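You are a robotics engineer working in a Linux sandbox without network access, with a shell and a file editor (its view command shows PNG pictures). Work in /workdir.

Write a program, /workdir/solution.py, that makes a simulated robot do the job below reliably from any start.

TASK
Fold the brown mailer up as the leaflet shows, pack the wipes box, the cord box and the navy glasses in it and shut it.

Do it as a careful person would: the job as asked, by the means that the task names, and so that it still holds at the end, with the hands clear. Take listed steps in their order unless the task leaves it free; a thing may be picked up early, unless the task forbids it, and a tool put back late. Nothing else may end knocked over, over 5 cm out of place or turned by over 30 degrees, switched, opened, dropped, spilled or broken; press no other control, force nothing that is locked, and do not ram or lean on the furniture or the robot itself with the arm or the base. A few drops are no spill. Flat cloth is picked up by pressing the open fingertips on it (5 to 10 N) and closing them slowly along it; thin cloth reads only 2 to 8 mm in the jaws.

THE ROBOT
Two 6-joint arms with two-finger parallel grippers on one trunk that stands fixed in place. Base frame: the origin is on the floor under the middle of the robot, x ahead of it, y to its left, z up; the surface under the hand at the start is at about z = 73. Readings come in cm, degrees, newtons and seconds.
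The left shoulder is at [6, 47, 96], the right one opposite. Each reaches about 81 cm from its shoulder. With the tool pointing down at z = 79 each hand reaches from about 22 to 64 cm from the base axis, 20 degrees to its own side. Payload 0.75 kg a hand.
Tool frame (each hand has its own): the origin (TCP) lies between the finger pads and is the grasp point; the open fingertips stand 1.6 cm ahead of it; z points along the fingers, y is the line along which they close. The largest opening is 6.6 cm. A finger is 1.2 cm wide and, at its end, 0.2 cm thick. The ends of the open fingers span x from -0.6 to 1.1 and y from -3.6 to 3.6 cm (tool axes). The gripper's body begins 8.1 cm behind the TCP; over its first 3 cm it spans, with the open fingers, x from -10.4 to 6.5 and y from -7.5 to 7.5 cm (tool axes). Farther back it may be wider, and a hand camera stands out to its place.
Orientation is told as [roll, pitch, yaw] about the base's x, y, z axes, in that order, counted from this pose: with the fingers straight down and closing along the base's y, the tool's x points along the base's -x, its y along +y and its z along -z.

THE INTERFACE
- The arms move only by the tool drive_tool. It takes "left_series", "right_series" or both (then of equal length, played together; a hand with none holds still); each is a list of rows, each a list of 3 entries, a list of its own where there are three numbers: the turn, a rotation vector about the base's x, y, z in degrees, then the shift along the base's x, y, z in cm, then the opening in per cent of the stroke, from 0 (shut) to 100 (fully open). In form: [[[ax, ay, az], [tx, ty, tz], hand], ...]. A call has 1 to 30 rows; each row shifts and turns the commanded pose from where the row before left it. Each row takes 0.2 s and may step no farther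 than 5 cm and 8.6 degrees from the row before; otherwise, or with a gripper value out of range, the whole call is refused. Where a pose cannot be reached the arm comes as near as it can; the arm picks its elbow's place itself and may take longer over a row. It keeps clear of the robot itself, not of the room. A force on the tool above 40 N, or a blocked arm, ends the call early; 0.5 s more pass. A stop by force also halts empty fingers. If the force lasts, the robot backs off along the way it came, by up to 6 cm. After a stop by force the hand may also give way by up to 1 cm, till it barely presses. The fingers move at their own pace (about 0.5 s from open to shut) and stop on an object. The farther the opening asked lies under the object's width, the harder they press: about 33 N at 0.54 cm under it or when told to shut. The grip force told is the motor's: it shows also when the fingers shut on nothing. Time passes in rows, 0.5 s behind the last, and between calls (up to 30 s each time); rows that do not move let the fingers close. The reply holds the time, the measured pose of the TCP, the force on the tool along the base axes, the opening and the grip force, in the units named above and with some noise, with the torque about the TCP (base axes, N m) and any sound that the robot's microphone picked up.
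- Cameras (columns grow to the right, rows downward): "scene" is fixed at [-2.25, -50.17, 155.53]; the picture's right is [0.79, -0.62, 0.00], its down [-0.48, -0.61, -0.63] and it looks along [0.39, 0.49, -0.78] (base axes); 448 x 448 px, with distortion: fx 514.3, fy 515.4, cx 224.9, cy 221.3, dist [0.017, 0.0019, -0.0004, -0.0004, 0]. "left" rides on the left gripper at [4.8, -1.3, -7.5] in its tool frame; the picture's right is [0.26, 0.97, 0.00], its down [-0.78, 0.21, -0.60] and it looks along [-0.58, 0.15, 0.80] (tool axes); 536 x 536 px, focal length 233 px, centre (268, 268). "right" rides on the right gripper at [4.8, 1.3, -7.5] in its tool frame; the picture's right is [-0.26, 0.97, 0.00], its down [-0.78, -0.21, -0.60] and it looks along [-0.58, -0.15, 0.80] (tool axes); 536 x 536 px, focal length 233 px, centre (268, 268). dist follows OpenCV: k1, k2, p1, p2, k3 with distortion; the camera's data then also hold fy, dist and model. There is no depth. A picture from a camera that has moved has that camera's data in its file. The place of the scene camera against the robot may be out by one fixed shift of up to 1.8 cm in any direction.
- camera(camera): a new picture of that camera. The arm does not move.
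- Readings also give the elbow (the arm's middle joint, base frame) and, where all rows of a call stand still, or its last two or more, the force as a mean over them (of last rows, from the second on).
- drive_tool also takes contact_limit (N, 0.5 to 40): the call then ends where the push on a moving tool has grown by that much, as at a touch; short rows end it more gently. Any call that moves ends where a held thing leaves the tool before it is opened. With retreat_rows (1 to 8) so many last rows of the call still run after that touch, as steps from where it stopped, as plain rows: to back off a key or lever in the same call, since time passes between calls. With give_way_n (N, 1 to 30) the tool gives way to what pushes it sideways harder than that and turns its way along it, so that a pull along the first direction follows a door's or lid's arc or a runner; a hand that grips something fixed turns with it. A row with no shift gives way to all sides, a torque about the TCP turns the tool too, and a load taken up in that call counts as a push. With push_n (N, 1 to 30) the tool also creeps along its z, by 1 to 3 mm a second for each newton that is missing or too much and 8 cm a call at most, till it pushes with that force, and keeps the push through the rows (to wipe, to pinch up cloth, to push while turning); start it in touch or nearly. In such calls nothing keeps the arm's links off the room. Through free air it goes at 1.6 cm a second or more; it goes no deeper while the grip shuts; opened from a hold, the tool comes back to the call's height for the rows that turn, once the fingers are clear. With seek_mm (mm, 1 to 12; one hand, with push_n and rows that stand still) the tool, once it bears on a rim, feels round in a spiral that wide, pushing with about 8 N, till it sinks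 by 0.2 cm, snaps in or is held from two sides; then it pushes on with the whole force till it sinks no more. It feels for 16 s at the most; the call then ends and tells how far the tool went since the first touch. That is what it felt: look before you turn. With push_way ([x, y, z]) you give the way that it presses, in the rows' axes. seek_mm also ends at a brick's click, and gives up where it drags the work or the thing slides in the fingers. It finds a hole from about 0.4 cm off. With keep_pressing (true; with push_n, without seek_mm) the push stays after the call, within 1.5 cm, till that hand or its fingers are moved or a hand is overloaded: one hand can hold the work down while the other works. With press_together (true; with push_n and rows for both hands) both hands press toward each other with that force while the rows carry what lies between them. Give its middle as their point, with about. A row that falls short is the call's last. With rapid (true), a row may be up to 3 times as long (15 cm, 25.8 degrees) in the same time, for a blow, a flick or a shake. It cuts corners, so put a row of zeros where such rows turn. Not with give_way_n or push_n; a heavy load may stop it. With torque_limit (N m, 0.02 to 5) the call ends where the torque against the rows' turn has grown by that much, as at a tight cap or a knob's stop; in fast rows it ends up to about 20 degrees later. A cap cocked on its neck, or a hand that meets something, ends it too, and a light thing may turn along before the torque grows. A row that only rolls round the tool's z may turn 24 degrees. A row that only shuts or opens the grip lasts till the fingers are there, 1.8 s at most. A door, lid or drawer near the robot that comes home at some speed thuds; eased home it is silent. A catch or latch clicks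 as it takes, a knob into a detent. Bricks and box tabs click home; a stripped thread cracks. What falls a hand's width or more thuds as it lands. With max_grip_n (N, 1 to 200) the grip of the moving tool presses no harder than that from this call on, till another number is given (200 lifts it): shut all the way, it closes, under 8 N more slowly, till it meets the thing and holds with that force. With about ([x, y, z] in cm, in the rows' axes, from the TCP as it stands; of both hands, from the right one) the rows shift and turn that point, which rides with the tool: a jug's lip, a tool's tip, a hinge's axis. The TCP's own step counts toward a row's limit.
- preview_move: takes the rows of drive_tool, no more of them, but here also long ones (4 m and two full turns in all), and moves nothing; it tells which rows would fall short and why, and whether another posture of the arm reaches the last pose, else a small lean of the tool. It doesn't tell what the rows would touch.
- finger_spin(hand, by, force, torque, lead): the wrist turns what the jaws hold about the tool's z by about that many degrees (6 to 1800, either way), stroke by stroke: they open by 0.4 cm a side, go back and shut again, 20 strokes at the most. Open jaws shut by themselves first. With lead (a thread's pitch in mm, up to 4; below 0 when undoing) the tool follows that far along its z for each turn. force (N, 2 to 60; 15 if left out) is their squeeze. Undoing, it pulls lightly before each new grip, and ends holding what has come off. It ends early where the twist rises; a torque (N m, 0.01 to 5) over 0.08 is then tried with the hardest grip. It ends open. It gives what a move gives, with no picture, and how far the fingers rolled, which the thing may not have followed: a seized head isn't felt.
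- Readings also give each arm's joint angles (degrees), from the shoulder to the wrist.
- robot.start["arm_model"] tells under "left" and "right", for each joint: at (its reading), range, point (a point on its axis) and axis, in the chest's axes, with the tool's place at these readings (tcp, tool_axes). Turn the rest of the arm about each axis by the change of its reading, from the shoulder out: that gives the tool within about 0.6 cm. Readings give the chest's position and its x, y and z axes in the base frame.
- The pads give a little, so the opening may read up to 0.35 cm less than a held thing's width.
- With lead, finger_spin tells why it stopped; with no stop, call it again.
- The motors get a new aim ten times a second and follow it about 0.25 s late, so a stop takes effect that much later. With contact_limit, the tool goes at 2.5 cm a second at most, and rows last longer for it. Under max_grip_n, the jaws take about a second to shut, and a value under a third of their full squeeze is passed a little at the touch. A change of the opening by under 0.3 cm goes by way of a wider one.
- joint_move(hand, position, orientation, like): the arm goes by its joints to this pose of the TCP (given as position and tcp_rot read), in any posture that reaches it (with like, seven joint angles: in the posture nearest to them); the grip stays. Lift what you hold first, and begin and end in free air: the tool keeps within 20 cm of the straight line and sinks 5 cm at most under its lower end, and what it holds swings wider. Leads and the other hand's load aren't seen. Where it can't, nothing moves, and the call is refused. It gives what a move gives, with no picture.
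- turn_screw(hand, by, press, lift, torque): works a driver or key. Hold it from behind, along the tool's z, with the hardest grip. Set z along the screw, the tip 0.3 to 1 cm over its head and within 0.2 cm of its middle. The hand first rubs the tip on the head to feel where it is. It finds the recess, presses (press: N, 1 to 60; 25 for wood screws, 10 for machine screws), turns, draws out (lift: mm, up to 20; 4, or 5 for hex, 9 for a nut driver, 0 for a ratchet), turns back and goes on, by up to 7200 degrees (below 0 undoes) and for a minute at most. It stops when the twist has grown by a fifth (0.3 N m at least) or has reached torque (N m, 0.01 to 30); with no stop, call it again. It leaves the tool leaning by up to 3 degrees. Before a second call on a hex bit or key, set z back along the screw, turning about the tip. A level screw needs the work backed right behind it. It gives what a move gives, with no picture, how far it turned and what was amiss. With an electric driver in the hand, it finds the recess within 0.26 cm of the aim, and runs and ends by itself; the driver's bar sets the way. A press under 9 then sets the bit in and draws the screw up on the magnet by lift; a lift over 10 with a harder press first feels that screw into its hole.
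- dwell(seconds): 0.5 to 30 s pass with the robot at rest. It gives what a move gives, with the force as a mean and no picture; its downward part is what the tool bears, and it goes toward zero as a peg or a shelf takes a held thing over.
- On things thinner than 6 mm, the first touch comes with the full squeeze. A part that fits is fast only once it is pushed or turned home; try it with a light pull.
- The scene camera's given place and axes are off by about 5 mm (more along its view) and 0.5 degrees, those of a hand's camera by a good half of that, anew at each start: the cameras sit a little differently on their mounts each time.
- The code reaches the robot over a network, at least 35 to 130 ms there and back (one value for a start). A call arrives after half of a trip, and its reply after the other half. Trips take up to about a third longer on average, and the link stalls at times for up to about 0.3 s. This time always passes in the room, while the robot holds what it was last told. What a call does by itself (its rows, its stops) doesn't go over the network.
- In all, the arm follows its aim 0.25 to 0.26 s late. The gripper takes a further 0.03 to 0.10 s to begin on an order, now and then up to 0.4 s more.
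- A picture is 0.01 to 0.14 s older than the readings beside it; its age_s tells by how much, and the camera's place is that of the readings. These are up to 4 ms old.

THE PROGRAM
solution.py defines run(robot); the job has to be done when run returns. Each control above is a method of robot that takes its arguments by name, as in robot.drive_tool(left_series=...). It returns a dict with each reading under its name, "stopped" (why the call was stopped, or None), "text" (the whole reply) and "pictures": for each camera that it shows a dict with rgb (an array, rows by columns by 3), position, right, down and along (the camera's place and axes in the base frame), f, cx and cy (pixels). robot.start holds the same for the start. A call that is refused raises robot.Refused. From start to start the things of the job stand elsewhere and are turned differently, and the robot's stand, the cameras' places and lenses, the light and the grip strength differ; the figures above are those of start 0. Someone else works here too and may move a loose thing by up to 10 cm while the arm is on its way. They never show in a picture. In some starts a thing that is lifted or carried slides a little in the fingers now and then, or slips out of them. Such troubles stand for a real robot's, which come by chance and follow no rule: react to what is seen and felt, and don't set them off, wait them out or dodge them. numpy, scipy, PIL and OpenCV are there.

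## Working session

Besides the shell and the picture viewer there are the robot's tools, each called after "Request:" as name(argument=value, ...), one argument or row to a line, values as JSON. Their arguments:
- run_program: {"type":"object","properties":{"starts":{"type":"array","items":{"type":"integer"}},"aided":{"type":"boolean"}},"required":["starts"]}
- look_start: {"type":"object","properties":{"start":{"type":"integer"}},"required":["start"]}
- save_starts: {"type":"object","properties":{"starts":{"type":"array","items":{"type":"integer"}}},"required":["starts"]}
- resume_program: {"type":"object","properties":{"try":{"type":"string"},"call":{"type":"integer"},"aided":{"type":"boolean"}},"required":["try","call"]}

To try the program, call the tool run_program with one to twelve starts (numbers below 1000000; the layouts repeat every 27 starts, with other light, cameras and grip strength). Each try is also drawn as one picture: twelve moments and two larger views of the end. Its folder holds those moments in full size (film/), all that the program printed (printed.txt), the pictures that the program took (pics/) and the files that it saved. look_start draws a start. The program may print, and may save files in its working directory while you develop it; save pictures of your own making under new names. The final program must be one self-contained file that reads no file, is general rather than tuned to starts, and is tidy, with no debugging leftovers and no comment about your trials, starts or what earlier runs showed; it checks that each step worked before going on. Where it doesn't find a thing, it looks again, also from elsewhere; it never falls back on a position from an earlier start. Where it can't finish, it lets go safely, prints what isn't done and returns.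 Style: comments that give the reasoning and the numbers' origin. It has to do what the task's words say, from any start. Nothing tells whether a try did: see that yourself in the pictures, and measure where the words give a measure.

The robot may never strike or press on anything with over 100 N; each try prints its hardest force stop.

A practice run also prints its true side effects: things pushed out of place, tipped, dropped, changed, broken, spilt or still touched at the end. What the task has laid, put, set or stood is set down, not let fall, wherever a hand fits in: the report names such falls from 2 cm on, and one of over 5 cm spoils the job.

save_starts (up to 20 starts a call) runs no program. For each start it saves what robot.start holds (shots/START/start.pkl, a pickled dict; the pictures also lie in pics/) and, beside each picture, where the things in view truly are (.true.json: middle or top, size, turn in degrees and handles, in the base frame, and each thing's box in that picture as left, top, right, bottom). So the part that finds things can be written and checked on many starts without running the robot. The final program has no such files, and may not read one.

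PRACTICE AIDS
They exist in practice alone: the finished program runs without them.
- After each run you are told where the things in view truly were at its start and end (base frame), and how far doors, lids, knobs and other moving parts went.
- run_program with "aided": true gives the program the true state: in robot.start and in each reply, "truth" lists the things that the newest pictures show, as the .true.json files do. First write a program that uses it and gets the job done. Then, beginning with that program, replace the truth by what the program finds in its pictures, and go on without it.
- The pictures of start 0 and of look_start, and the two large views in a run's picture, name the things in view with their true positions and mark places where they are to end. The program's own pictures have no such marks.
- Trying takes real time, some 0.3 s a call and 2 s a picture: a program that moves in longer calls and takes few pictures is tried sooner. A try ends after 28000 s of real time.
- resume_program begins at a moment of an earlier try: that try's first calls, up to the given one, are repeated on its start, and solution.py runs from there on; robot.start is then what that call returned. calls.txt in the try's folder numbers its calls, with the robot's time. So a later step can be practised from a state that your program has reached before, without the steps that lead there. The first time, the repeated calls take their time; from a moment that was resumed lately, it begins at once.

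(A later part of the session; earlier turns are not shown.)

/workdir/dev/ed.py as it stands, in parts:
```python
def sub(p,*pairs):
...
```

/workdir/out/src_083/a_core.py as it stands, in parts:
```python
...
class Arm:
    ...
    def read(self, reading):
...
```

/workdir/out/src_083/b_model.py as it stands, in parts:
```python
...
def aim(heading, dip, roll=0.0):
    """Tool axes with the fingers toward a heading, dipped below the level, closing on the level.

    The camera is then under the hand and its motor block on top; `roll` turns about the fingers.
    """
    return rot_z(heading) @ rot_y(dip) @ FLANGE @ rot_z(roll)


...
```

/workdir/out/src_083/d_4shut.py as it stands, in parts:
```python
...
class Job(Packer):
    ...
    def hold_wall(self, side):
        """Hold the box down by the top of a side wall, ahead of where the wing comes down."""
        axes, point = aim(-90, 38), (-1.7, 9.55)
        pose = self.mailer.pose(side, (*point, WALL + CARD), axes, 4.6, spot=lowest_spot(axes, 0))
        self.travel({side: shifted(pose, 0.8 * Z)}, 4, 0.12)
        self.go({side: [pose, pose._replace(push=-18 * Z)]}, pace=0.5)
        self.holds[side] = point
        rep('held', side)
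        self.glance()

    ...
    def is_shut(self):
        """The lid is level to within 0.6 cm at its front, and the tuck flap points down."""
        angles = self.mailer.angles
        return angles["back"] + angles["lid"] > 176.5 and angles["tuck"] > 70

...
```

```bash
cd /workdir && cat src/d_1hands.py; cat dev/dry2.py dev/s37.py
```

```text
# ---------------------------------------------------------------- getting about and looking

CORNER = 0.55       # half the width of a fingertip
DECK, DECK_TOP = 17.6, 83.3     # the front and the top of the robot's deck, which overhangs the table
TRIES = 4
# The left hand's tip, heading, dip and roll for the first pictures. The wrist is turned in many
# ways, so that each joint's miscount shows by itself.
SURVEY = ((34, 12, 20, 0, 80, 0), (28, 17, 12, -90, 90, -45), (41, 13, 18, -60, 60, 0), (37, 13, 18, -30, 65, 170),
          (40, 24, 13, -120, 30, 0), (34, 24, 11, -90, 45, -135), (41, 13, 14, -120, 30, 180), (35, 25, 16, -65, 45, 140))
# Two places for a camera beside the mailer, some 30 degrees apart as seen from it.
STATIONS = ((-2, 27, 24), (13, 31, 15))


def lowest_spot(axes, gap):
    """The corner of the fingertips that meets a level surface first."""
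    return vec(0.4 - CORNER * np.tanh(30 * axes[2, 0]), -gap / 2 * np.tanh(30 * axes[2, 1]), 0)


def deck_distance(points):
    return np.maximum(points[:, 0] - DECK, points[:, 2] - DECK_TOP).min()


def watching(side, eye, target):
    """The pose that aims a hand's camera at a target; the fingers leave the most in view 8 degrees off their line."""
    sight = target - eye
    axes = aim(atan2(sight[1], sight[0]), atan2(-sight[2], np.hypot(*sight[:2])) + 8)
    return Pose(eye - axes @ (mount(side)[0] - TIP * Z), axes, STROKE)


class Hands:
    """Moves the hands round the mailer, and keeps up with how it lies."""

    def __init__(self, robot):
        self.rig = Rig(robot)
        self.arms = self.rig.arms
        self.mailer = None  # as it should be now
        self.seen = None    # as it was at the last full look
        self.halted = False
        self.holds = {}     # where on the mailer a hand holds it down
        self.spot = None    # where the mailer has to lie for the work in hand

    def go(self, paths, **options):
        self.halted = False
        if not self.rig.move(paths, **options):
            raise Trouble("an arm was stopped")

    def work(self, paths, **options):
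        """A stroke against the card. After a stop close to its end, the further strokes are left out, up to the
        move that lets go."""
        holding = {side: arm.goal._replace(push=0.8 * arm.goal.push) for side, arm in self.arms.items() if side not in paths}
        if not self.halted and not self.rig.move(paths, **options):
            self.halted = True
            rep('!! halted', *SIDES)
            if holding:     # a stop ends the other hand's push too
                self.rig.move(holding)
            if any(self.arms[side].miss(end_of(path)) > 3 for side, path in paths.items()):
                raise Trouble("an arm was stopped")

    def place(self, paths, **options):
        if not self.rig.place(paths, **options):
            raise Trouble("an arm was stopped")

    def clearance(self, side, pose):
        """How far a hand and its load keep from the mailer, the deck, and things up to 2 cm high on the table."""
        points = hand_points(side, pose)
        if side in self.rig.loads:
            points = np.vstack([points, self.rig.loads[side] @ pose.axes.T + pose.tip])
        return min(self.mailer.distance(points), deck_distance(points), points[:, 2].min() - TABLE - 2)

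    def route(self, side, start, end):
        """The way between two poses that keeps clear best: straight, or round the side."""
        arm, ways = self.arms[side], [[start, end]]
        other = KDTree(hand_points(-side, self.arms[-side].goal))
        for v, z in itertools.product((22, 30), (11,) if self.rig.loads else (16, 11)):
            hub = self.mailer.pose(side, (-3, v, z), start.axes).tip
            middle = arm.between(start, end, 0.5)._replace(tip=hub)
            wide = [shifted(pose, side * Y * np.clip(side * (hub - pose.tip)[1], 0, 12)) for pose in (start, end)]
            ways += [[start, middle, end], [start, start._replace(tip=hub), end._replace(tip=hub), end],
                     [start, wide[0], middle, wide[1], end]]
        best, least = None, np.inf
        for way in ways:
            risk = 0.0
            for a, b in zip(way, way[1:]):
                count = int(max(np.linalg.norm(b.tip - a.tip) / 2.5, arm.swing(a, b) / 12)) + 1
                for pose in (arm.between(a, b, (k + 0.5) / count) for k in range(count) if risk < least):
                    room = min(self.clearance(side, pose), arm.slack(pose) / 3 + 2,
                               other.query(hand_points(side, pose), distance_upper_bound=3)[0].min() - 1)
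                    risk += max(0.0, 1.8 - room) ** 3
            if risk < least:
                best, least = way, risk
            if least < 0.2:
                break
        DEV_ROUTE(locals())
        return best

    def travel(self, targets, approach=0.0, within=2.0):
        """Bring hands to poses in free air: out along the fingers, across, and in along the fingers."""
        paths = {}
        for side, target in targets.items():
            here = backed(self.arms[side].goal, 0)
            clear = next((pose for pose in (backed(here, distance) for distance in range(8))
                          if self.clearance(side, pose) > 2), backed(here, 8))
            slowing = [backed(target, distance) for distance in (3, 1.5, 0.5, 0) if distance < approach]
            paths[side] = [here, *self.route(side, clear, backed(target, approach)), *slowing]
            self.holds.pop(side, None)
        self.place(paths, within=within, pace=4.0)

    def withdraw(self):
        """Let go of whatever the hands hold or press on, and back them off."""
        order = sorted(self.arms.items(), key=lambda item: item[0] in self.holds)
        self.rig.loads, self.halted, self.holds = {}, False, {}
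        for side, arm in order:
            pose = arm.pose()._replace(gap=min(arm.opening + 1.5, STROKE) if arm.opening > 0.1 else 0.0)
            self.rig.move({side: pose}, rest=2, max_grip_n=200)
            if self.mailer and self.clearance(side, pose) < 2:
                self.rig.move({side: backed(pose, 5)}, pace=1.5, free=True)

    def view(self, side):
        picture = self.rig.robot.camera(camera=NAME[side])["pictures"][NAME[side]]
        return View(self.arms[side], picture, self.arms[-side])

    def survey(self):
        """Calibrate on the flat blank, if need be from further places. Gives the pictures."""
        views = []
        for x, y in ((0, 0), (-3, 4), (3, -4)):
            for *tip, heading, dip, roll in SURVEY:
                self.rig.move({side: Mailer(x, y, 0).pose(side, tip, aim(heading, dip, roll), STROKE) for side in SIDES},
                              pace=4.0, rest=1, free=True)
                views += [self.view(side) for side in SIDES]
            self.mailer = self.seen = calibrate(views)
            if self.mailer:
                return views
        raise Trouble("the flat mailer was not found")

    def lookout(self, side, station=STATIONS[0], target=(2, 0, 2)):
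        """The pose for a picture of the mailer. The stations go with it only as far as the arms reach them well."""
        origin = vec(*np.clip(self.mailer.centre[:2], (30, -7), (40, 7)), TABLE)
        return watching(side, origin + vec(1, side, 1) * station, self.mailer.centre + self.mailer.axes @ target)

    def look(self, expected=None):
        """Look at the mailer with the free hands; `expected` gives the creases that were just worked on."""
        self.mailer = self.mailer.folded(expected or {})
        corners = dict(zip(PANELS, self.mailer.corners()))
        middle = np.mean([corners[name].mean(0) for name in expected or ["lid"]], 0)
        target = np.minimum(0.6 * (middle - self.mailer.centre) @ self.mailer.axes, (12, 12, 4))
        views = [self.view(side) for side in self.holds]
        free = [side for side in SIDES if side not in self.holds]
        for station in STATIONS[::-1]:
            self.travel({side: self.lookout(side, station, target) for side in free})
            views += [self.view(side) for side in free]
        self.follow(views, self.seen)
        self.seen = self.mailer
        return views

    def glance(self):
        """Check on the mailer from where the hands are."""
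        self.follow([self.view(side) for side in SIDES], self.mailer)

    def follow(self, views, before):
        expected, found = self.mailer, track(views, self.mailer, before)
        if not found:
            raise Trouble("the mailer was not recognised")
        self.mailer = found
        if (self.holds or self.rig.loads) and np.linalg.norm(found.centre - expected.centre) > 2.5:
            raise Trouble("the mailer has been pushed away")

    def realign(self):
        """Bring the mailer to its spot, square to the robot. The arms reach all of it only within these bounds."""
        for attempt in range(TRIES if self.spot else 0):
            ahead, aside = self.mailer.centre[:2] - self.spot
            if -1.1 < ahead < 1.4 and abs(aside) < 2 and abs(self.mailer.yaw) < 6:
                return
            self.drag(attempt)

    def drag(self, attempt):
        """Slide the mailer by the fingertips: pressed on a side that lies flat, or on the base beside one that is
        half raised, or shut on one that stands."""
        def pressing(side, share):
            mailer = start.toward(*self.spot, share)
            outer = start.angles["outer", side]
            if start.angles["back"] < 5:
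                point, heading, dip, roll = (8, 12, CARD), -90, 68, 180
            elif outer < 15:
                point, heading, dip, roll = (0, 15.0, CARD), -90, 68 if start.angles["back"] < 45 else 52, 180
            elif outer < 75:
                point, heading, dip, roll = (-0.3, 1.5, CARD), 0, 78, 180
            else:
                point, heading, dip, roll = (-1, EAR_CREASE, 4.3), 0, 66, 180
            axes = aim(heading - side * mailer.yaw, dip, roll)
            return mailer.pose(side, point, axes, spot=lowest_spot(axes, 0))

        start = self.mailer
        gaps = {side: 3.0 * (start.angles["outer", side] >= 75) for side in SIDES}
        self.travel({side: shifted(pressing(side, 0), 1.5 * Z)._replace(gap=gaps[side]) for side in SIDES}, 6, 0.3)
        paths, load = {}, -(10 + 2 * attempt) * Z
        for side in SIDES:
            poses = [pressing(side, share) for share in np.linspace(0, 1, 5)]
            way = poses[-1].tip - poses[-2].tip
            pull = (5.0 + attempt) * way / (np.linalg.norm(way) + 0.05)
            paths[side] = [poses[0], poses[0]._replace(push=load), *(pose._replace(push=pull + load) for pose in poses[1:])]
        self.work(paths, pace=0.7)
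        rep('dragged', *SIDES)
        ends = {side: arm.pose()._replace(gap=gaps[side], push=load) for side, arm in self.arms.items()}
        self.go({side: [end, end, shifted(end, 2 * Z)] for side, end in ends.items()}, pace=0.7, free=True)
        self.mailer = start.toward(*self.spot, 1)
        self.look()

    def until(self, done, step, *args):
        """Repeat a step till the mailer is seen to be as it should. Each step is told its try's number."""
        upset = None
        for attempt in range(TRIES + 1):
            try:
                if upset:
                    self.withdraw()
                    self.look()
                    upset = None
                # Once a fold has been tried again, a little less will do.
                if done({name: angle * (1 + 0.025 * max(attempt - 1, 0)) for name, angle in self.mailer.angles.items()}):
                    return
                if attempt < TRIES:
                    rep(f"== {step.__name__}{args} {attempt}")
                    self.realign()
                    step(*args, attempt)
            except Trouble as trouble:
                rep(f"!! {trouble}", *SIDES)
                upset = trouble
        raise Trouble(f"the step '{step.__name__.replace('_', ' ')}' failed {TRIES} times")

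    def hold_down(self, side, point, axes=aim(-90, 58, 180), gap=0.0):
        """Press the blank on the table with both fingertips; 22 N hold against a push of 10 N."""
        if self.holds.get(side) == point:
            return
        if -side in self.holds:
            self.travel({-side: self.lookout(-side)})
        pose = self.mailer.pose(side, (*point, CARD), axes, gap, spot=lowest_spot(axes, gap))
        self.travel({side: shifted(pose, 1.2 * Z)}, 8, 0.3)
        self.go({side: [pose, pose._replace(push=-22 * Z)]}, pace=0.5)
        # Friction adds to the reading, which has to keep well under the 40 N that stop the robot.
        excess = np.linalg.norm(self.arms[side].force) - 24
        if excess > 2:
            self.go({side: pose._replace(push=(min(excess, 6) - 22) * Z)})
        self.holds[side] = point
        rep("held", side)
        self.glance()
# whole job with a perfect robot. python3 dev/dry2.py y0 [verbose steps]
exec(open('/workdir/dev/chk.py').read())
exec(''.join(open(f).read() for f in sorted(glob.glob('/workdir/src/[cd]_*.py'))))
import time,re,pickle
Y0=float(sys.argv[1]); VERB=sys.argv[2:]; TAG=['']; LOW={}; LO={}; FX={}; ROWS=[0]
class FakeRig:
    def __init__(s,robot):
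        s.arms={}; s.loads={}; s.clicks=0
        for k in SIDES:
            a=s.arms[k]=Arm.__new__(Arm); a.side=k; a.name=NAME[k]; a.miscount=np.zeros(6); a.force=np.zeros(3); a.opening=4.5
            a.pose=lambda a=a:a.goal; a.goal=Mailer(0,0,0).pose(k,(36,27,17),aim(0,80),STROKE)
    def move(s,paths,pace=3,turn_pace=7,rest=0,**kw):
        paths={k:[p] if isinstance(p,Pose) else p for k,p in paths.items()}; ROWS[0]+=3+rest
        for i in range(max(map(len,paths.values()))):
            n=1
            for k,p in paths.items():
                a=s.arms[k]; g=p[min(i,len(p)-1)]; c=int(max(np.linalg.norm(g.tip-a.goal.tip)/pace,a.swing(a.goal,g)/turn_pace))+1; n=max(n,c)
                for sh in np.linspace(0,1,min(c,6)+1)[1:]:
                    j=a.joints_for(a.between(a.goal,g,sh)); t=np.r_[j-JOINT_LOW,JOINT_HIGH-j,j[2]-14,j[4]-14]
                    if t.min()<LO.get(TAG[0],(2,))[0]: LO[TAG[0]]=(round(t.min()),NAME[k][0]+'123456123456ew'[t.argmin()],str(((g.tip-job.mailer.centre)).round()))
                    h=hand_points(k,a.between(a.goal,g,sh)); LOW.setdefault(TAG[0],[]).append(h[h[:,2]<76.2]); f=h[:,0]-.5*(h[:,2]-73); FX[TAG[0]]=max(FX.get(TAG[0],(0,)),(round(f.max(),1),str(h[f.argmax()].round())))
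                if pace<1.1 and a.swing(a.goal,g)>60: print("SWING",TAG[0],round(a.swing(a.goal,g)))
                a.goal=g
            ROWS[0]+=n
            if any(v in TAG[0] for v in VERB):
                import io,contextlib
                b=io.StringIO()
                with contextlib.redirect_stdout(b): chk(str((s.arms[next(iter(paths))].goal.tip-job.mailer.centre).round(1)),job.mailer,{k:a.goal for k,a in s.arms.items()})
                l=b.getvalue(); bad=[m[0] for m in re.finditer(r'[\w+-]+/[a-z ]+=(-?[\d.]+)',l) if float(m[1])<(.5 if not m[0].startswith('fin') else -0.2)]+[m[0] for m in re.finditer(r'hands ([\d.]+) \S+',l) if float(m[1])<2]
                if bad: print('   ',l.split(':')[0],*bad)
        return True
    def place(s,paths,within=0,**kw): ROWS[0]+=4*(within<.5); return s.move(paths,**kw)
Rig=FakeRig
def rep(t,*a):
    if t.startswith('=='): TAG[0]=re.sub(r'Thing\(name=|, size.*?berth.*?\)\)','',t[3:])[:28]
    if any(v in TAG[0] for v in VERB): print('--',t[:40])
def DEV_ROUTE(l):
    if l['least']>3: print('route',TAG[0],NAME[l['side']],round(l['least'],1),[i for i,w in enumerate(l['ways']) if w is l['best']],(l['start'].tip-job.mailer.centre).round(),(l['end'].tip-job.mailer.centre).round(),'clear',round(job.clearance(l['side'],l['start']),1),round(job.clearance(l['side'],l['end']),1))
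DEV_THING=lambda *a:0
track=lambda v,m,*b,**k:m
spot_thing=lambda v,t,f=0:(1,job.berth(t) if f else job.places[t])
Job.view=lambda s,k:None
Job.shows_inside=lambda s,t,v:True
job=Job(None); job.mailer=Mailer(28,-13,33); t0=time.time()
job.places={WIPES:Place(vec(54,-24,73),100),CORD:Place(vec(54,26,73),20),GLASSES:Place(vec(34,-33,73),10)}
if "retry" in VERB:
    job.mailer=Mailer(38.5,Y0,0,{"front":88,"back":88,"lid":-18,**{(w+" ear",s):90 for w in("front","back") for s in SIDES},**dict(zip(strip(1),(52,41,68)))}); job.seated=set(); TAG[0]="retry"; job.roll_side(1,1); job.mailer=job.mailer.folded({"front":75,"back":77,**dict.fromkeys(strip(1),0)}); print("walls"); job.right_wall(1,"front",0); job.right_wall(1,"back",0); print(LO); sys.exit()
job.fold_tray(Y0,1 if Y0>=-2 else -1); job.holds={}; job.look()
for thing in THINGS: job.until(lambda _: thing not in job.places, job.pack, thing)
job.shut()
for k,v in LO.items(): print('slack',k,*v)
print('fx',*[f'{k} {v[0]} {v[1]};' for k,v in FX.items() if v[0]>54])
pickle.dump(LOW,open('/workdir/out/low.pkl','wb'))
print('sim s',ROWS[0]*.2,'cpu',time.time()-t0)
import glob,re,sys
for f in sorted(sum((glob.glob(f'/workdir/runs/{r}*/rep.txt') for r in sys.argv[1:]),[])):
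    s=open(f).read()
    if '== shut_lid' not in s: continue
    s=s[s.index('== shut_lid'):].split('\n'); o=f[14:25]
    for l in s[1:7]:
        t=l.split()[1]
        if t=='held:': o+=' '+re.search(r'p\[.*?\]',l)[0]
        elif t=='look': o+=' '+re.search(r'err\(.*?\)',l)[0]
        elif t!='risk': m=re.search(r'wL=(\d+)',l); n=re.search(r'wR=(\d+)',l); F=re.search(r'F\[.*?\]',l); M=re.search(r'M\(.*?\)',l); o+=f" {t[:3]} {m[1] if m else '-'}"+(f"/R{n[1]}" if n else '')+(F[0] if t in('76:',) else '')
    print(o)
```

```bash
cd /workdir && cat dev/ed.py && python3 - <<'E'
exec(open('/workdir/dev/ed.py').read())
sub('d_4','''        """Hold the box down by the top of a side wall, ahead of where the wing comes down."""
        axes, point = aim(-90, 38), (-1.7, 9.55)''','''        """Hold the box down by the top of a side wall.

        The fingers lie low and on its outer half, so that they leave the inner edge free for the wing to pass.
        """
        axes, point = aim(-90, 24), (-1.7, 9.66)''',
'pose._replace(push=-18 * Z)','pose._replace(push=-16 * Z)',
'''The lid is level to within 0.6 cm at its front''','''The lid is level to within 0.3 cm at its front''','> 176.5','> 178.2')
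E
grep -n "1\.05" src/d_2fold.py; (for y in 0 7; do python3 dev/dry2.py $y shut_lid | tail -25; done) & python3 dev/dry2.py -7 shut_lid > out/d3.txt; wait; tail -25 out/d3.txt
```

```text
def sub(p,*pairs):
    import glob
    p=glob.glob('/workdir/src/'+p+'*')[0] if '/' not in p else '/workdir/'+p; s=open(p).read()
    for a,b in zip(pairs[::2],pairs[1::2]):
        if isinstance(a,tuple):
            i=s.index(a[0]); j=s.index(a[1],i) if a[1] else len(s); s=s[:i]+b+s[j:]
        else:
            assert a in s,('missing',a[:70]); s=s.replace(a,b)
    open(p,'w').write(s)
55:        return shifted(pose, Z * max(0.0, TABLE + 1.05 - pose.tip[2]) + unit(pose.axes[:, 2] * (1, 1, 0)) * (depth - 2.0))
-- == shut_lid(-1,) 0
-- held
    [-1.4 -1. 13. ] fin-1/lid=-1.7
    [-1. -1. 11.1] fin-1/lid=-3.9 cam/tuck=0.4
    [-0.3 -1. 10.2] fin-1/lid=-4.4 fin+1/tuck=-0.3 rail/tuck=0.4 cam/tuck=-0.5
-- 112
    [-1.1 -1. 9.7] fin-1/lid=-2.3 fin-1/tuck=-1.4 rail/tuck=-0.0 cam/tuck=-0.1
    [-1.5 -1. 9. ] fin-1/lid=-0.3 fin-1/tuck=-2.8 rail/tuck=-0.6
    [-1.8 -1. 8.2] fin-1/tuck=-2.8 rail/tuck=-1.1
-- entered
    [-1.8 -1. 8.2] fin-1/tuck=-2.8 rail/tuck=-1.1
    [-2.9 -1. 8.9] fin-1/lid=-3.1 rail/lid=0.2 fin-1/tuck=-0.9 rail/tuck=-1.5
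    [-3.2 -1. 8.4] fin-1/lid=-3.6 rail/lid=-0.6 fin-1/tuck=-0.4 rail/tuck=-2.4 rail/wing=0.3
-- 76
    [-1.7 13.8 9.5] fin-1/lid=-3.6 rail/lid=-0.6 fin-1/tuck=-0.4 rail/tuck=-2.4 rail/wing=0.3
    [-3.3 -1. 7.9] fin-1/lid=-4.5 rail/lid=-1.4 rail/tuck=-2.8 rail/wing=-0.1
    [-3.4 -1. 7.3] fin-1/lid=-4.8 rail/lid=-1.7 rail/tuck=-2.8 rail/wing=-0.5
-- shut
    [-3.4 -1. 13.3] fin-1/lid=-1.1 fin-1/tuck=-1.0
slack lift_lid(1,) 0 -1 lw [15.  8.  6.]
fx raise_back(1,) 0 56.9 [59. 17. 78.]; tip_blank(1,) 0 56.7 [62. 11. 84.]; crease_back(1,) 0 59.4 [64. 18. 82.]; press_back(1,) 0 55.0 [62. 32. 87.]; fold_ear(-1, 'back') 0 54.6 [ 59. -17.  81.]; fold_ear(1, 'back') 0 55.0 [59. 18. 81.]; pack('wipes box',) 0 57.3 [ 58. -22.  74.]; pack('cord box',) 0 55.3 [56. 23. 74.];
sim s 957.6 cpu 7.98908543586731
    [-1.4 -1. 13. ] fin-1/lid=-1.7
    [-1. -1. 11.1] fin-1/lid=-3.9 cam/tuck=0.4
    [-0.3 -1. 10.2] fin-1/lid=-4.4 cam/tuck=-0.5 fin+1/tuck=-0.3 rail/tuck=0.4
-- 112
    [-1.1 -1. 9.7] fin-1/lid=-2.3 cam/tuck=-0.1 fin-1/tuck=-1.4 rail/tuck=-0.0
    [-1.5 -1. 9. ] fin-1/lid=-0.3 fin-1/tuck=-2.8 rail/tuck=-0.6
    [-1.8 -1. 8.2] fin-1/tuck=-2.8 rail/tuck=-1.1
-- entered
    [-1.8 -1. 8.2] fin-1/tuck=-2.8 rail/tuck=-1.1
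    [-2.9 -1. 8.9] fin-1/lid=-3.1 rail/lid=0.2 fin-1/tuck=-0.9 rail/tuck=-1.5
    [-3.2 -1. 8.4] fin-1/lid=-3.6 rail/lid=-0.6 fin-1/tuck=-0.4 rail/tuck=-2.4 rail/wing=0.3
-- 76
    [-1.7 13.8 9.5] fin-1/lid=-3.6 rail/lid=-0.6 fin-1/tuck=-0.4 rail/tuck=-2.4 rail/wing=0.3
    [-3.3 -1. 7.9] fin-1/lid=-4.5 rail/lid=-1.4 rail/tuck=-2.8 rail/wing=-0.1
    [-3.4 -1. 7.3] fin-1/lid=-4.8 rail/lid=-1.7 rail/tuck=-2.8 rail/wing=-0.5
-- shut
    [-3.4 -1. 13.3] fin-1/lid=-1.1 fin-1/tuck=-1.0
slack lift_lid(1,) 0 -6 lw [15.  8.  6.]
slack raise_front(1,) 0 0 lw [3. 5. 4.]
slack fold_ear(-1, 'back') 0 0 lw [-0.  3.  0.]
slack fold_ear(1, 'back') 0 0 lw [-0.  3.  0.]
slack lift_side(-1,) 0 0 lw [-0.  3.  0.]
slack seat_side(-1,) 2 0 lw [-0.  3.  0.]
fx raise_back(1,) 0 56.9 [59. 24. 78.]; tip_blank(1,) 0 56.7 [62. 18. 84.]; crease_back(1,) 0 59.4 [64. 25. 82.]; press_back(1,) 0 55.0 [62. 39. 87.]; fold_ear(-1, 'back') 0 54.6 [ 59. -10.  81.]; fold_ear(1, 'back') 0 55.0 [59. 25. 81.]; pack('wipes box',) 0 57.3 [ 58. -22.  74.]; pack('cord box',) 0 59.3 [62. 30. 79.];
sim s 971.0 cpu 7.897210121154785
    [-1. -1. 11.1] fin-1/lid=-3.9 cam/tuck=0.4
    [-0.3 -1. 10.2] fin-1/lid=-4.4 cam/tuck=-0.5 fin+1/tuck=-0.3 rail/tuck=0.4
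-- 112
    [-1.1 -1. 9.7] fin-1/lid=-2.3 cam/tuck=-0.1 fin-1/tuck=-1.4 rail/tuck=-0.0
    [-1.5 -1. 9. ] fin-1/lid=-0.3 fin-1/tuck=-2.8 rail/tuck=-0.6
    [-1.8 -1. 8.2] fin-1/tuck=-2.8 rail/tuck=-1.1
-- entered
    [-1.8 -1. 8.2] fin-1/tuck=-2.8 rail/tuck=-1.1
SWING shut_lid(-1,) 0 61
    [-2.9 -1. 8.9] fin-1/lid=-3.1 rail/lid=0.2 fin-1/tuck=-0.9 rail/tuck=-1.5
    [-3.2 -1. 8.4] fin-1/lid=-3.6 rail/lid=-0.6 fin-1/tuck=-0.4 rail/tuck=-2.4 rail/wing=0.3
-- 76
    [-1.7 13.8 9.5] fin-1/lid=-3.6 rail/lid=-0.6 fin-1/tuck=-0.4 rail/tuck=-2.4 rail/wing=0.3
    [-3.3 -1. 7.9] fin-1/lid=-4.5 rail/lid=-1.4 rail/tuck=-2.8 rail/wing=-0.1
    [-3.4 -1. 7.3] fin-1/lid=-4.8 rail/lid=-1.7 rail/tuck=-2.8 rail/wing=-0.5
-- shut
    [-3.4 -1. 13.3] fin-1/lid=-1.1 fin-1/tuck=-1.0
slack lift_lid(-1,) 0 -6 rw [15. -8.  6.]
slack raise_front(-1,) 0 0 rw [ 3. -5.  4.]
slack fold_ear(1, 'back') 0 0 rw [-0. -3.  0.]
slack fold_ear(-1, 'back') 0 0 rw [-0. -3.  0.]
slack lift_side(1,) 0 0 rw [-0. -3.  0.]
slack seat_side(1,) 2 0 rw [-0. -3.  0.]
fx raise_back(-1,) 0 56.9 [ 59. -24.  78.]; tip_blank(-1,) 0 56.7 [ 62. -18.  84.]; crease_back(-1,) 0 59.4 [ 64. -25.  82.]; press_back(-1,) 0 55.0 [ 62. -39.  87.]; fold_ear(1, 'back') 0 54.6 [59. 10. 81.]; fold_ear(-1, 'back') 0 55.0 [ 59. -25.  81.]; pack('wipes box',) 0 58.2 [ 62. -29.  81.]; pack('cord box',) 0 55.3 [56. 23. 74.];
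sim s 961.6 cpu 7.830896377563477
```

```bash
cd /workdir && cat src/d_2fold.py
```

```text
# ---------------------------------------------------------------- folding the tray
# A crease keeps 0.55 of what it was bent beyond 9 degrees, so a panel that is to stand by itself
# has to be folded nearly flat. One hand holds the blank down while the other works.

# The lid's end is within a low hand's reach with the base at NEAR; from FAR on the hands get
# between the front wall and the robot's deck.
NEAR, FAR = 31.3, 38.5
# A side wall rolls over only if front and back wall stand at 85 to 91 degrees: if they lean out, their
# ears are too high; if they lean in, there is no room between them.
UPRIGHT = 88.5
YIELD = 8       # rows of 0.2 s for which a crease is kept bent


def below(angle, stages):
    """The stages of a fold that lie beyond the angle which the panel already has."""
    return [stage for stage in stages if stage[0] > angle]


class Folder(Hands):
    def prise(self, side, crease, edge, inward, axes, angle, force):
        """Lift an edge that lies flat on the table, by the friction of a fingertip pushed against it.

        The hand turns half as far as the panel, or the edge would roll off the fingertip.
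        """
        def at(point, push=(0, 0, 0), lift=0.0):
            fold, half = (Mailer(0, 0, 0, {crease: lift * share}) for share in (1, 0.5))
            return self.mailer.pose(side, fold.point(crease, *point), half.frames[crease][0] @ axes, STROKE,
                                    fold.frames[crease][0] @ push, (CORNER, STROKE / 2, 0))

        start = vec(*edge, 0) - inward * 0.5
        self.travel({side: at(start + Z)}, 4, 0.12)
        self.go({side: [at(start), at(start, -3 * Z)]}, pace=0.4)
        rep('touch', side)
        edge = vec(*edge, (self.arms[side].pose().tip - at(start).tip)[2])
        # The fingertip sticks on the table at first. Eased slowly, it slides to the edge before it rises.
        easing = [at(edge, force * inward + up * Z) for up in np.linspace(-8, 2.5, 12)]
        rising = [at(edge, force * inward + 2.5 * Z, lift) for lift in (*np.arange(0.5, 4, 0.5), *np.linspace(5, angle, 6))]
        self.work({side: easing + rising}, pace=0.4)
        rep('up', side)
        self.go({side: [at(edge, lift=angle), at(edge - 2 * inward, lift=angle)]}, pace=1.0, free=True)

    def lift_lid(self, side, attempt):
        """Crease the lid a little by its wing's far edge, so that the tuck flap stays off the table."""
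        self.hold_down(-side, (10, -1))
        self.prise(side, "lid", (20.4, 9.9), rot_z(22) @ -X, rot_z(22) @ rot_y(5) @ aim(-90, 68), 44, 11 + attempt)
        self.look({"lid": 12})

    def peg(self, side, back, depth=2.0):
        """The shut fingers behind the side edge of the tuck flap, with the back wall at an angle."""
        bent = self.mailer.folded({"back": back})
        axes = aim(np.interp(back, (25, 60), (-72, -85)), np.interp(back, (0, 15, 100, 130), (42, 27, 27, 35)))
        pose = bent.pose(side, bent.point("lid", 23.2, 8.1, -1.2), axes, spot=(0, 0, -2.0))
        return shifted(pose, Z * max(0.0, TABLE + 1.05 - pose.tip[2]) + unit(pose.axes[:, 2] * (1, 1, 0)) * (depth - 2.0))

    def raise_back(self, side, attempt):
        """Lift the lid from beneath, till the back wall keeps a slant."""
        self.hold_down(-side, (-1.5, 3))
        angle = self.mailer.angles["back"]
        self.travel({side: self.peg(side, angle - 2, depth=-0.5)}, 3, 0.12)
        self.go({side: [self.peg(side, angle + more, depth=2.4) for more in (-2, 6, 15)]}, pace=0.7)
        rep('peg15', side)
        self.go({side: [self.peg(side, a, depth=2.4) for a in (30, 45, 60, 72, 84 + 6 * attempt)]}, pace=1.5)
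        rep('peg', side)
        self.go({side: [*(self.peg(side, a) for a in (72, 60, 45, 27)), self.peg(side, 27, depth=-2)]}, pace=2.0, free=True)
        self.look({"back": 26, "lid": 18})

    def tip_blank(self, side, attempt):
        """Crease the front wall by holding it down and pulling all the rest up by the tuck flap.

        The wall is too short and stiff to be prised up by friction.
        """
        def round_tuck(back, lid, gap=5.5, front=0.0):
            heading, roll = (np.interp(back + lid, (40, 90), row) for row in ((-70, -90), (-35, 0)))
            point = self.mailer.folded({"back": back, "lid": lid}).point("lid", 23.5, 5.7, -gap / 7)
            return self.mailer.pose(side, point + 2 * HALF_DEPTH * (rot_y(-front) @ X - X), aim(heading, 24, roll), gap)

        self.hold_down(-side, (-7.0, 0.5))
        back, lid = self.mailer.angles["back"], self.mailer.angles["lid"]
        self.travel({side: round_tuck(back, lid)}, 6, 0.3)
        # Only with the lid upright can the arm lay its pads flat on the flap.
        self.go({side: [round_tuck(45, 20), round_tuck(66, 24)]}, pace=1.5)
        self.go({side: round_tuck(66, 24, 0.0)}, rest=3, max_grip_n=200)
        rep('pinched', side)
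        self.work({side: [round_tuck(66, 24, 0.0, front) for front in (15, 30, 46 + 4 * attempt)]}, pace=1.0)
        rep('tipped', *SIDES)
        self.go({side: round_tuck(66, 24, 0.0, 15)}, pace=1.5)
        last = round_tuck(back + 15, lid, front=14)
        self.go({side: [round_tuck(66, 24, front=15)] * 3 + [last, backed(last, 6)]}, pace=1.5, free=True)
        rep('off')
        # The blank stays tipped while the wall is held, so it is let down slowly.
        self.go({-side: shifted(self.arms[-side].goal, 1.5 * Z)}, pace=0.15)
        self.mailer = self.mailer.folded({"front": 14})
        self.travel({side: self.lookout(side)})
        self.hold_down(-side, (2.8, 1.5))
        self.look({"front": 14, "back": back})

    def flatten(self, side, press, angle):
        """Press a wall nearly flat, and give the crease time to yield.

        At 148 degrees the ears' roots bear on the base, and it takes some 30 N at the wall's top to bend the ears
        back. The push is raised by what the reading leaves below the 40 N that stop the robot.
        """
        arm, force = self.arms[side], 10.0
        self.work({side: [press(141, force), press(angle, force)]}, pace=0.4, rest=2)
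        for _ in range(5):
            rep(f'flat {force:.0f}', side)
            if self.halted or (arm.pose().tip - press(angle).tip)[2] < 0.25:
                break
            force = min(force + 0.6 * (36 - np.linalg.norm(arm.force)), 30)
            self.work({side: press(angle, force)}, rest=2)
        self.work({side: press(angle, force)}, rest=YIELD)
        rep('flat', side)

    def raise_front(self, side, attempt):
        """Hook a fingertip behind the front wall's edge and fold it over."""
        def hook(angle, force=0.0, clear=0.0):
            radius, depth = (WALL, np.interp(angle, (25, 90), (room, 1.2))) if angle < 105 else (5.8 - 0.2 * attempt, 0)
            edge = self.mailer.folded({"front": angle}).point("front", -HALF_DEPTH - radius, 5.5, 0)
            push = unit((1, 0, np.interp(angle, (20, 90, 135, 160), (0.4, 0, -1.5, -2.5))))
            return self.mailer.pose(side, edge - clear * X, rot_y(-4 - 0.15 * min(angle, 135)) @ aim(-90, 75, 180),
                                    STROKE, force * push, (-CORNER, STROKE / 2 + 0.1, -depth))

        self.hold_down(-side, (2.8, 1.5))
        start = self.mailer.angles["front"]
        room = min(1.2, WALL * sin(start) - 0.3)
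        self.travel({side: hook(start, clear=0.8)}, 4, 0.12)
        self.work({side: [hook(*stage) for stage in ((start, 5 + attempt), *below(start, ((35, 7), (50, 6))))]}, pace=0.5)
        self.work({side: [hook(*stage) for stage in below(start, ((65, 5), (80, 4), (95, 4), (115, 4), (135, 5)))]}, pace=0.8)
        rep('135', side)
        self.flatten(side, hook, 163)
        last = hook(70, clear=0.8)
        self.go({side: [hook(135), hook(110), hook(85), last, backed(last, 3)]}, pace=1.0, free=True)
        self.look({"front": 92, ("front ear", LEFT): -42, ("front ear", RIGHT): -42})

    def hold_strip(self, side):
        self.hold_down(side, (0, 17.5), aim(-90, 45), STROKE)

    def crease_back(self, side, attempt):
        """Swing the lid forward as far as the back wall follows it."""
        self.hold_strip(-side)
        angle = self.mailer.angles["back"] - 5
        self.travel({side: self.peg(side, angle, depth=-2)}, 3, 0.2)
        self.work({side: [self.peg(side, a) for a in np.linspace(angle, 140 + 2 * attempt, 9)]}, pace=1.5)
        rep('140', *SIDES)
        self.go({side: [*(self.peg(side, a) for a in (130, 115, 100, 85, 70)), self.peg(side, 68, depth=-4)]},
                pace=2.5, free=True)
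        self.look({"back": 65, "lid": 10})

    def press_back(self, side, attempt):
        """Press the back wall down, and bend the lid back, out of the way of the front wall and of the side walls."""
        def press(angle, force=0.0, clear=0.0):
            v, heading, dip, roll = (np.interp(angle, (75, 100, 120, 141, 155), row) for row in (
                (7.6, 6.8, 5.5, 5.5, 5.5), (-110, -114, -122, -135, -135), (32, 38, 48, 58, 75), (0, 0, -6, -12, -12)))
            point = self.mailer.folded({"back": angle}).point("back", 11.2, v, -0.25) + clear * X
            return self.mailer.pose(side, point, aim(heading, dip, roll),
                                    push=force * unit((-1, 0, np.interp(angle, (90, 135), (0, -2.5)))))

        def behind_lid(lid, depth=2.0, clear=0.0):
            point = self.mailer.folded({"lid": lid}).point("lid", 23.4, 8.1, 1.5 + clear)
            return self.mailer.pose(-side, point, aim(-94, 27), spot=(0, 0, -depth))

        self.hold_strip(-side)
        start, lid = self.mailer.angles["back"], min(self.mailer.angles["lid"], 13)
        self.travel({side: press(min(start, 75), clear=1.8)}, 7, 0.3)
        self.work({side: [press(75, 1, 0.8), press(100, 2), press(120, 3), press(135, 5), press(141, 10)]}, pace=0.8)
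        rep('141', side)
        if lid > -6:
            self.mailer = self.mailer.folded({"back": 141, "lid": lid})
            self.travel({-side: behind_lid(lid, -1, 0.8)}, 5, 0.5)
            self.work({-side: [behind_lid(lid, 2, 0.8), *(behind_lid(angle) for angle in (-15, -35, -52 - 3 * attempt))],
                       side: [press(141, force) for force in (10, 14, 16, 18)]}, pace=1.2)
            rep('-52', *SIDES)
            self.go({-side: [behind_lid(-35), behind_lid(-12, 2, 0.8), behind_lid(-12, -3, 0.8)], side: press(143, 13)}, pace=1.5)
            self.mailer = self.mailer.folded({"back": 146, "lid": -19, ("back ear", LEFT): -20, ("back ear", RIGHT): -20})
            self.hold_strip(-side)
        self.flatten(side, press, 162)
        self.go({side: [press(135, 3), press(120, 1), press(100), press(78, clear=1.2)]}, pace=1.0, free=True)
        self.look({"back": 91, "lid": -19, ("back ear", LEFT): -40, ("back ear", RIGHT): -40})

    def hold_base(self, side):
        """Hold the base with the hand leaning out over the side wall, clear of the lid."""
        self.hold_down(side, (-0.3, 3.2), rot_x(-22) @ aim(0, 78, 180))

    def fold_ear(self, side, wall, attempt):
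        """Sweep an ear round with the shut fingertips, flat against its wall. Low down, the push leaves the wall standing."""
        def sweep(angle, radius, force=0.0):
            heading, dip, roll, height = (np.interp(angle, (-45, -10, 25, 90, 140), row) for row in rows)
            behind, ahead = (self.mailer.folded({(ear, LEFT): angle}).point(
                (ear, LEFT), end * (HALF_DEPTH + height), EAR_CREASE + radius, z) for z in (-0.4, 0.6))
            return self.mailer.pose(side, behind, aim(heading, dip, roll), push=force * (ahead - behind))

        if wall == "back":      # the hand has to pass under the lid's wing
            rows = (-108, -106, -90, -75, -64), (45, 46, 47, 43, 39), (5, -20, -35, -85, -90), (3, 2.6, 1.7, 1.6, 1.6)
        else:
            rows = (-92, -92, -92, -92, -106), [48] * 5, [-128] * 5, [1.6] * 5
        ear, end = wall + " ear", PANELS[wall].out[0]
        self.hold_base(-side)
        start = self.mailer.angles[ear, side]
        self.travel({side: shifted(sweep(min(start, 30) - 5, 3.8), 2.1 * end * self.mailer.axes[:, 0])}, 6, 0.3)
        self.work({side: [*(sweep(angle, 3.7, 3.5) for angle in np.linspace(min(start, 30) + 15, 90, 6)),
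                          sweep(115, 3.4, 3), sweep(140, 3.2, 3), sweep(164, 3.2, 2.5 + attempt)]}, pace=0.6, rest=YIELD)
        rep('160', side)
        self.go({side: [sweep(130, 3.2), sweep(95, 3.2), sweep(60, 3.2)]}, pace=1.0, free=True)
        self.look({(ear, side): 90, wall: self.mailer.angles[wall] - 6})

    def right_wall(self, side, wall, attempt):
        """Take a wall by its ear and set it upright; the friction in its crease keeps it there."""
        def on_ear(angle, gap):
            lean = rot_y(end * (90 - angle))
            return self.mailer.pose(side, end * HALF_DEPTH * X + lean @ vec(-2.9 * end, EAR_CREASE - 0.1, 3.2),
                                    lean @ aim(0, 81 - 7 * end, 180), gap)

        end, arm = PANELS[wall].out[0], self.arms[side]
        self.hold_base(-side)
        start = self.mailer.angles[wall]
        self.travel({side: on_ear(start, 3.0)}, 6, 0.2)
        self.go({side: arm.pose()._replace(gap=0.0)}, rest=2, max_grip_n=200)
        rep('gripped', side)
        # The turn is counted from where the fingers have closed.
        off = arm.pose().tip - on_ear(start, 0.0).tip
        goal = shifted(on_ear(UPRIGHT, 0.0), off)
        self.place({side: goal}, within=0.08, pace=0.2, turn_pace=2)
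        rep('pushed', side)
        self.go({side: arm.goal._replace(gap=2.5)}, rest=2)
        self.go({side: backed(arm.goal, 5)}, free=True)
        self.look({wall: UPRIGHT})

    def lift_side(self, side, attempt):
        """Crease a side's inner wall a little, so that a finger fits under it."""
        self.hold_base(-side)
        self.prise(side, ("inner", LEFT), (-2.3, SIDE_END), -Y, rot_x(-10) @ aim(0, 84), 52, 8 + attempt)
        self.look({("inner", side): 14})

    def raise_side(self, side, attempt):
        """Scoop a side's strip up with one finger, and crease its outer wall and its top."""
        def under(angles, push=(0, 0), radius=0.6, clear=0.0, lean=42):
            bent = self.mailer.folded(dict(zip(strip(LEFT), angles)))
            return self.mailer.pose(side, bent.point(("inner", LEFT), -0.5, 16.82 + radius, -clear),
                                    rot_x(-lean) @ aim(0, 90), STROKE, (0, *push), (0, STROKE / 2, 0))

        self.hold_base(-side)
        outward = side * self.mailer.axes[:, 1]
        lifted = np.clip(sum(self.mailer.angles[name] for name in strip(side)) - 3, 8, 11.5)
        first, last = under((0, 0, lifted), radius=5.6, clear=0.6, lean=30), under((40, 38, 14), clear=0.6)
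        self.travel({side: shifted(first, 1.5 * outward + Z)}, 4, 0.3)
        self.place({side: shifted(first, 1.5 * outward)}, within=0.2)
        self.go({side: [first, under((8, 0, 14), (0, 1), 4.2, 1.1, 38), under((20, 0, 20), (-0.5, 2), 2.8, 1.1),
                        under((42, 3, 20), (-1, 1), 2.8), under((64, 5, 24), (-1, 0), 2.8)]}, pace=1.0)
        rep('64', side)
        # Friction would buckle the strip if the fingertip slid along it. So the finger lets go, and takes it anew.
        self.go({side: [under((42, 3, 18), radius=2.8), under((22, 0, 14), radius=2.5, lean=52), under((20, 0, 14), lean=54),
                        *(under((angle, 4, 14), (-1, 0), lean=50) for angle in (40, 64, 88))]}, pace=1.0)
        rep('88', side)
        # The finger's back irons the narrow top down; its tip would only bend the softer inner crease.
        self.work({side: [under((93, 35, 22), (-4, -4), lean=54), under((92, 65, 26), (-3, -9), lean=48),
                          under((92, 95, 28), (0, -12 - attempt), lean=30)]}, pace=0.3, turn_pace=4, rest=YIELD)
        rep('65', side)
        self.go({side: [under((85, 55, 16), lean=34), under((62, 42, 14)), last, shifted(last, 6 * outward + Z)]},
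                pace=2.0, free=True)
        self.look(dict(zip(strip(side), (40, 40, 15))))

    def astride(self, side, inside, outside, height, force=0.0, lean=0.0, dip=72.0):
        """One fingertip on either side of a side wall, each given by its v."""
        gap = (outside - inside) / cos(lean)
        return self.mailer.pose(side, (0.4 - 0.25 * height, inside, height), rot_x(-lean) @ aim(0, dip, 180),
                                gap, -force * Z, (0, gap / 2, 0))

    def roll_side(self, side, attempt):
        """Roll the inner wall down over the ears with one finger, while the other backs the outer wall.

        The fingers then pinch the wall low down and slide downward, which draws the tab into its slot.
        """
        def behind(angles, clear=0.0):
            _, v, z = self.mailer.folded(dict(zip(strip(LEFT), angles))).point(("inner", LEFT), 0, 18.5, -clear)
            return self.astride(side, v, v + 3.8, z, lean=14, dip=82)

        def backing(angle, height):
            v = HALF_WIDTH + WALL * cos(angle) + CARD
            return self.astride(side, v - 5.3, v, height, 0, 17, 82)

        def pinching(height, force=0.0, gap=0.7):
            return self.astride(side, EAR_CREASE - gap / 2, EAR_CREASE + gap / 2, height, force)

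        self.hold_base(-side)
        foot, top, inner = (self.mailer.angles[name] for name in strip(side))
        if top + inner < 85:
            self.travel({side: behind((foot, top, inner), 3.5)}, 0, 0.15)
            self.go({side: [behind((max(foot, 55), top, inner), 0.6), behind((max(foot, 65), top + 5, inner)),
                            behind((86, top + 15, inner + 5))]}, pace=0.7)
            rep('86', side)
            self.work({side: self.astride(side, 7.3, 11.1, 6.8, 4, 8)}, pace=0.4)
        else:
            # A strip that has sprung back is stood up by its outer wall first, or it would come down on the ears.
            self.travel({side: backing(foot - 8, 9.5)}, 3, 0.15)
            self.go({side: [backing(foot - 8, 6.8), backing(68, 7.0), backing(90, 7.0)]}, pace=0.6)
            rep('86', side)
            self.work({side: self.astride(side, 6.9, 10.4, 5.7, 3, 12)}, pace=0.4)
            rep('over', side)
        self.work({side: self.astride(side, 7.2, 10.9, 5.3, 4, 4)}, pace=0.4)
        rep('5.5', side)
        self.work({side: [self.astride(side, 7.1, 10.8, 4.3, 2), self.astride(side, 7.1, 10.7, 1.3, 1)]}, pace=0.6)
        rep('1.3', side)
        clicks = self.rig.clicks
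        for _ in range(3):
            self.work({side: pinching(2.0)._replace(push=self.mailer.axes @ vec(0, 6 * side, 2))}, pace=0.15, rest=3)
            rep('pinched', side)
            self.work({side: [pinching(2.0, 12), pinching(0.6, 12)]}, pace=0.3, rest=1)
            rep('slid', side)
            self.work({side: [pinching(0.7, 5), pinching(0.7, 2, 2.2)]}, rest=2)
            rep('eased', side)
            if self.rig.clicks > clicks:
                break
            self.work({side: pinching(2.0, 0, 2.2)}, pace=0.5)
        self.work({side: pinching(0.9, 0, 3.4)}, rest=2)
        self.go({side: pinching(8, 0, 3.4)}, free=True)
        self.look({**dict(zip(strip(side), (90, 82, 98))), ("front ear", side): 89, ("back ear", side): 89})

    def seat_side(self, side, attempt):
        """Press on the top of a rolled side wall, so that its tab goes right home."""
        self.hold_base(-side)
        v = 9.3 - 0.1 * attempt
        self.travel({side: self.astride(side, v, v, 8)}, 2, 0.1)
        self.work({side: [self.astride(side, v, v, 6.8, force) for force in (0, 14 + 3 * attempt)]}, pace=0.4, rest=2)
        rep('top', side)
        self.go({side: [self.astride(side, v, v, z) for z in (6.8, 8.5)]}, free=True)
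        # The tab clicks as it goes home, at times already while the wall is rolled.
        if self.rig.clicks > len(self.seated) or attempt >= 2:
            self.seated.add(side)
        self.look(dict.fromkeys((*strip(side), ("front ear", side), ("back ear", side)), 90))

    def make_side(self, side):
        outer, top, inner = strip(side)

        def rolled(_=None):
            angles = self.mailer.angles
            return angles[outer] > 84 and angles[top] + angles[inner] > 160

        for wall in ("front", "back"):
            self.until(lambda _: self.seated or abs(self.mailer.angles[wall] - UPRIGHT) < 2.6, self.right_wall, side, wall)
        self.until(lambda angles: 2 * angles[outer] + angles[top] + angles[inner] > 5, self.lift_side, side)
        self.until(lambda angles: angles[outer] > 25, self.raise_side, side)
        for _ in range(2):
            self.until(rolled, self.roll_side, side)
            self.until(lambda _: side in self.seated or not rolled(), self.seat_side, side)
            if rolled():
                return
            self.seated.discard(side)
        raise Trouble(f"the {NAME[side]} side wall does not stay rolled")

    def fold_tray(self, y, hand):
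        """Steps 2 to 5 of the leaflet: front and back wall up, ears in, side walls up and rolled."""
        self.seated = set()
        if self.mailer.angles["back"] < 14:
            self.spot = NEAR, y
            self.until(lambda angles: angles["lid"] + 1.5 * angles["back"] > 7, self.lift_lid, hand)
            self.until(lambda angles: angles["back"] > 14, self.raise_back, hand)
        self.spot = FAR, y
        hand = LEFT if y >= 0 else RIGHT
        self.until(lambda angles: angles["front"] > 6.5, self.tip_blank, hand)
        self.until(lambda angles: angles["front"] > 74 and angles["front ear", hand] < -15, self.raise_front, hand)
        self.until(lambda angles: angles["back"] > 52, self.crease_back, hand)
        self.until(lambda angles: angles["back"] > 78 and angles["lid"] < -6, self.press_back, hand)
        for side, wall in itertools.product((-hand, hand), ("back", "front")):
            self.until(lambda angles: angles[wall + " ear", side] > 62, self.fold_ear, side, wall)
        for side in (hand, -hand):
            self.make_side(side)
```

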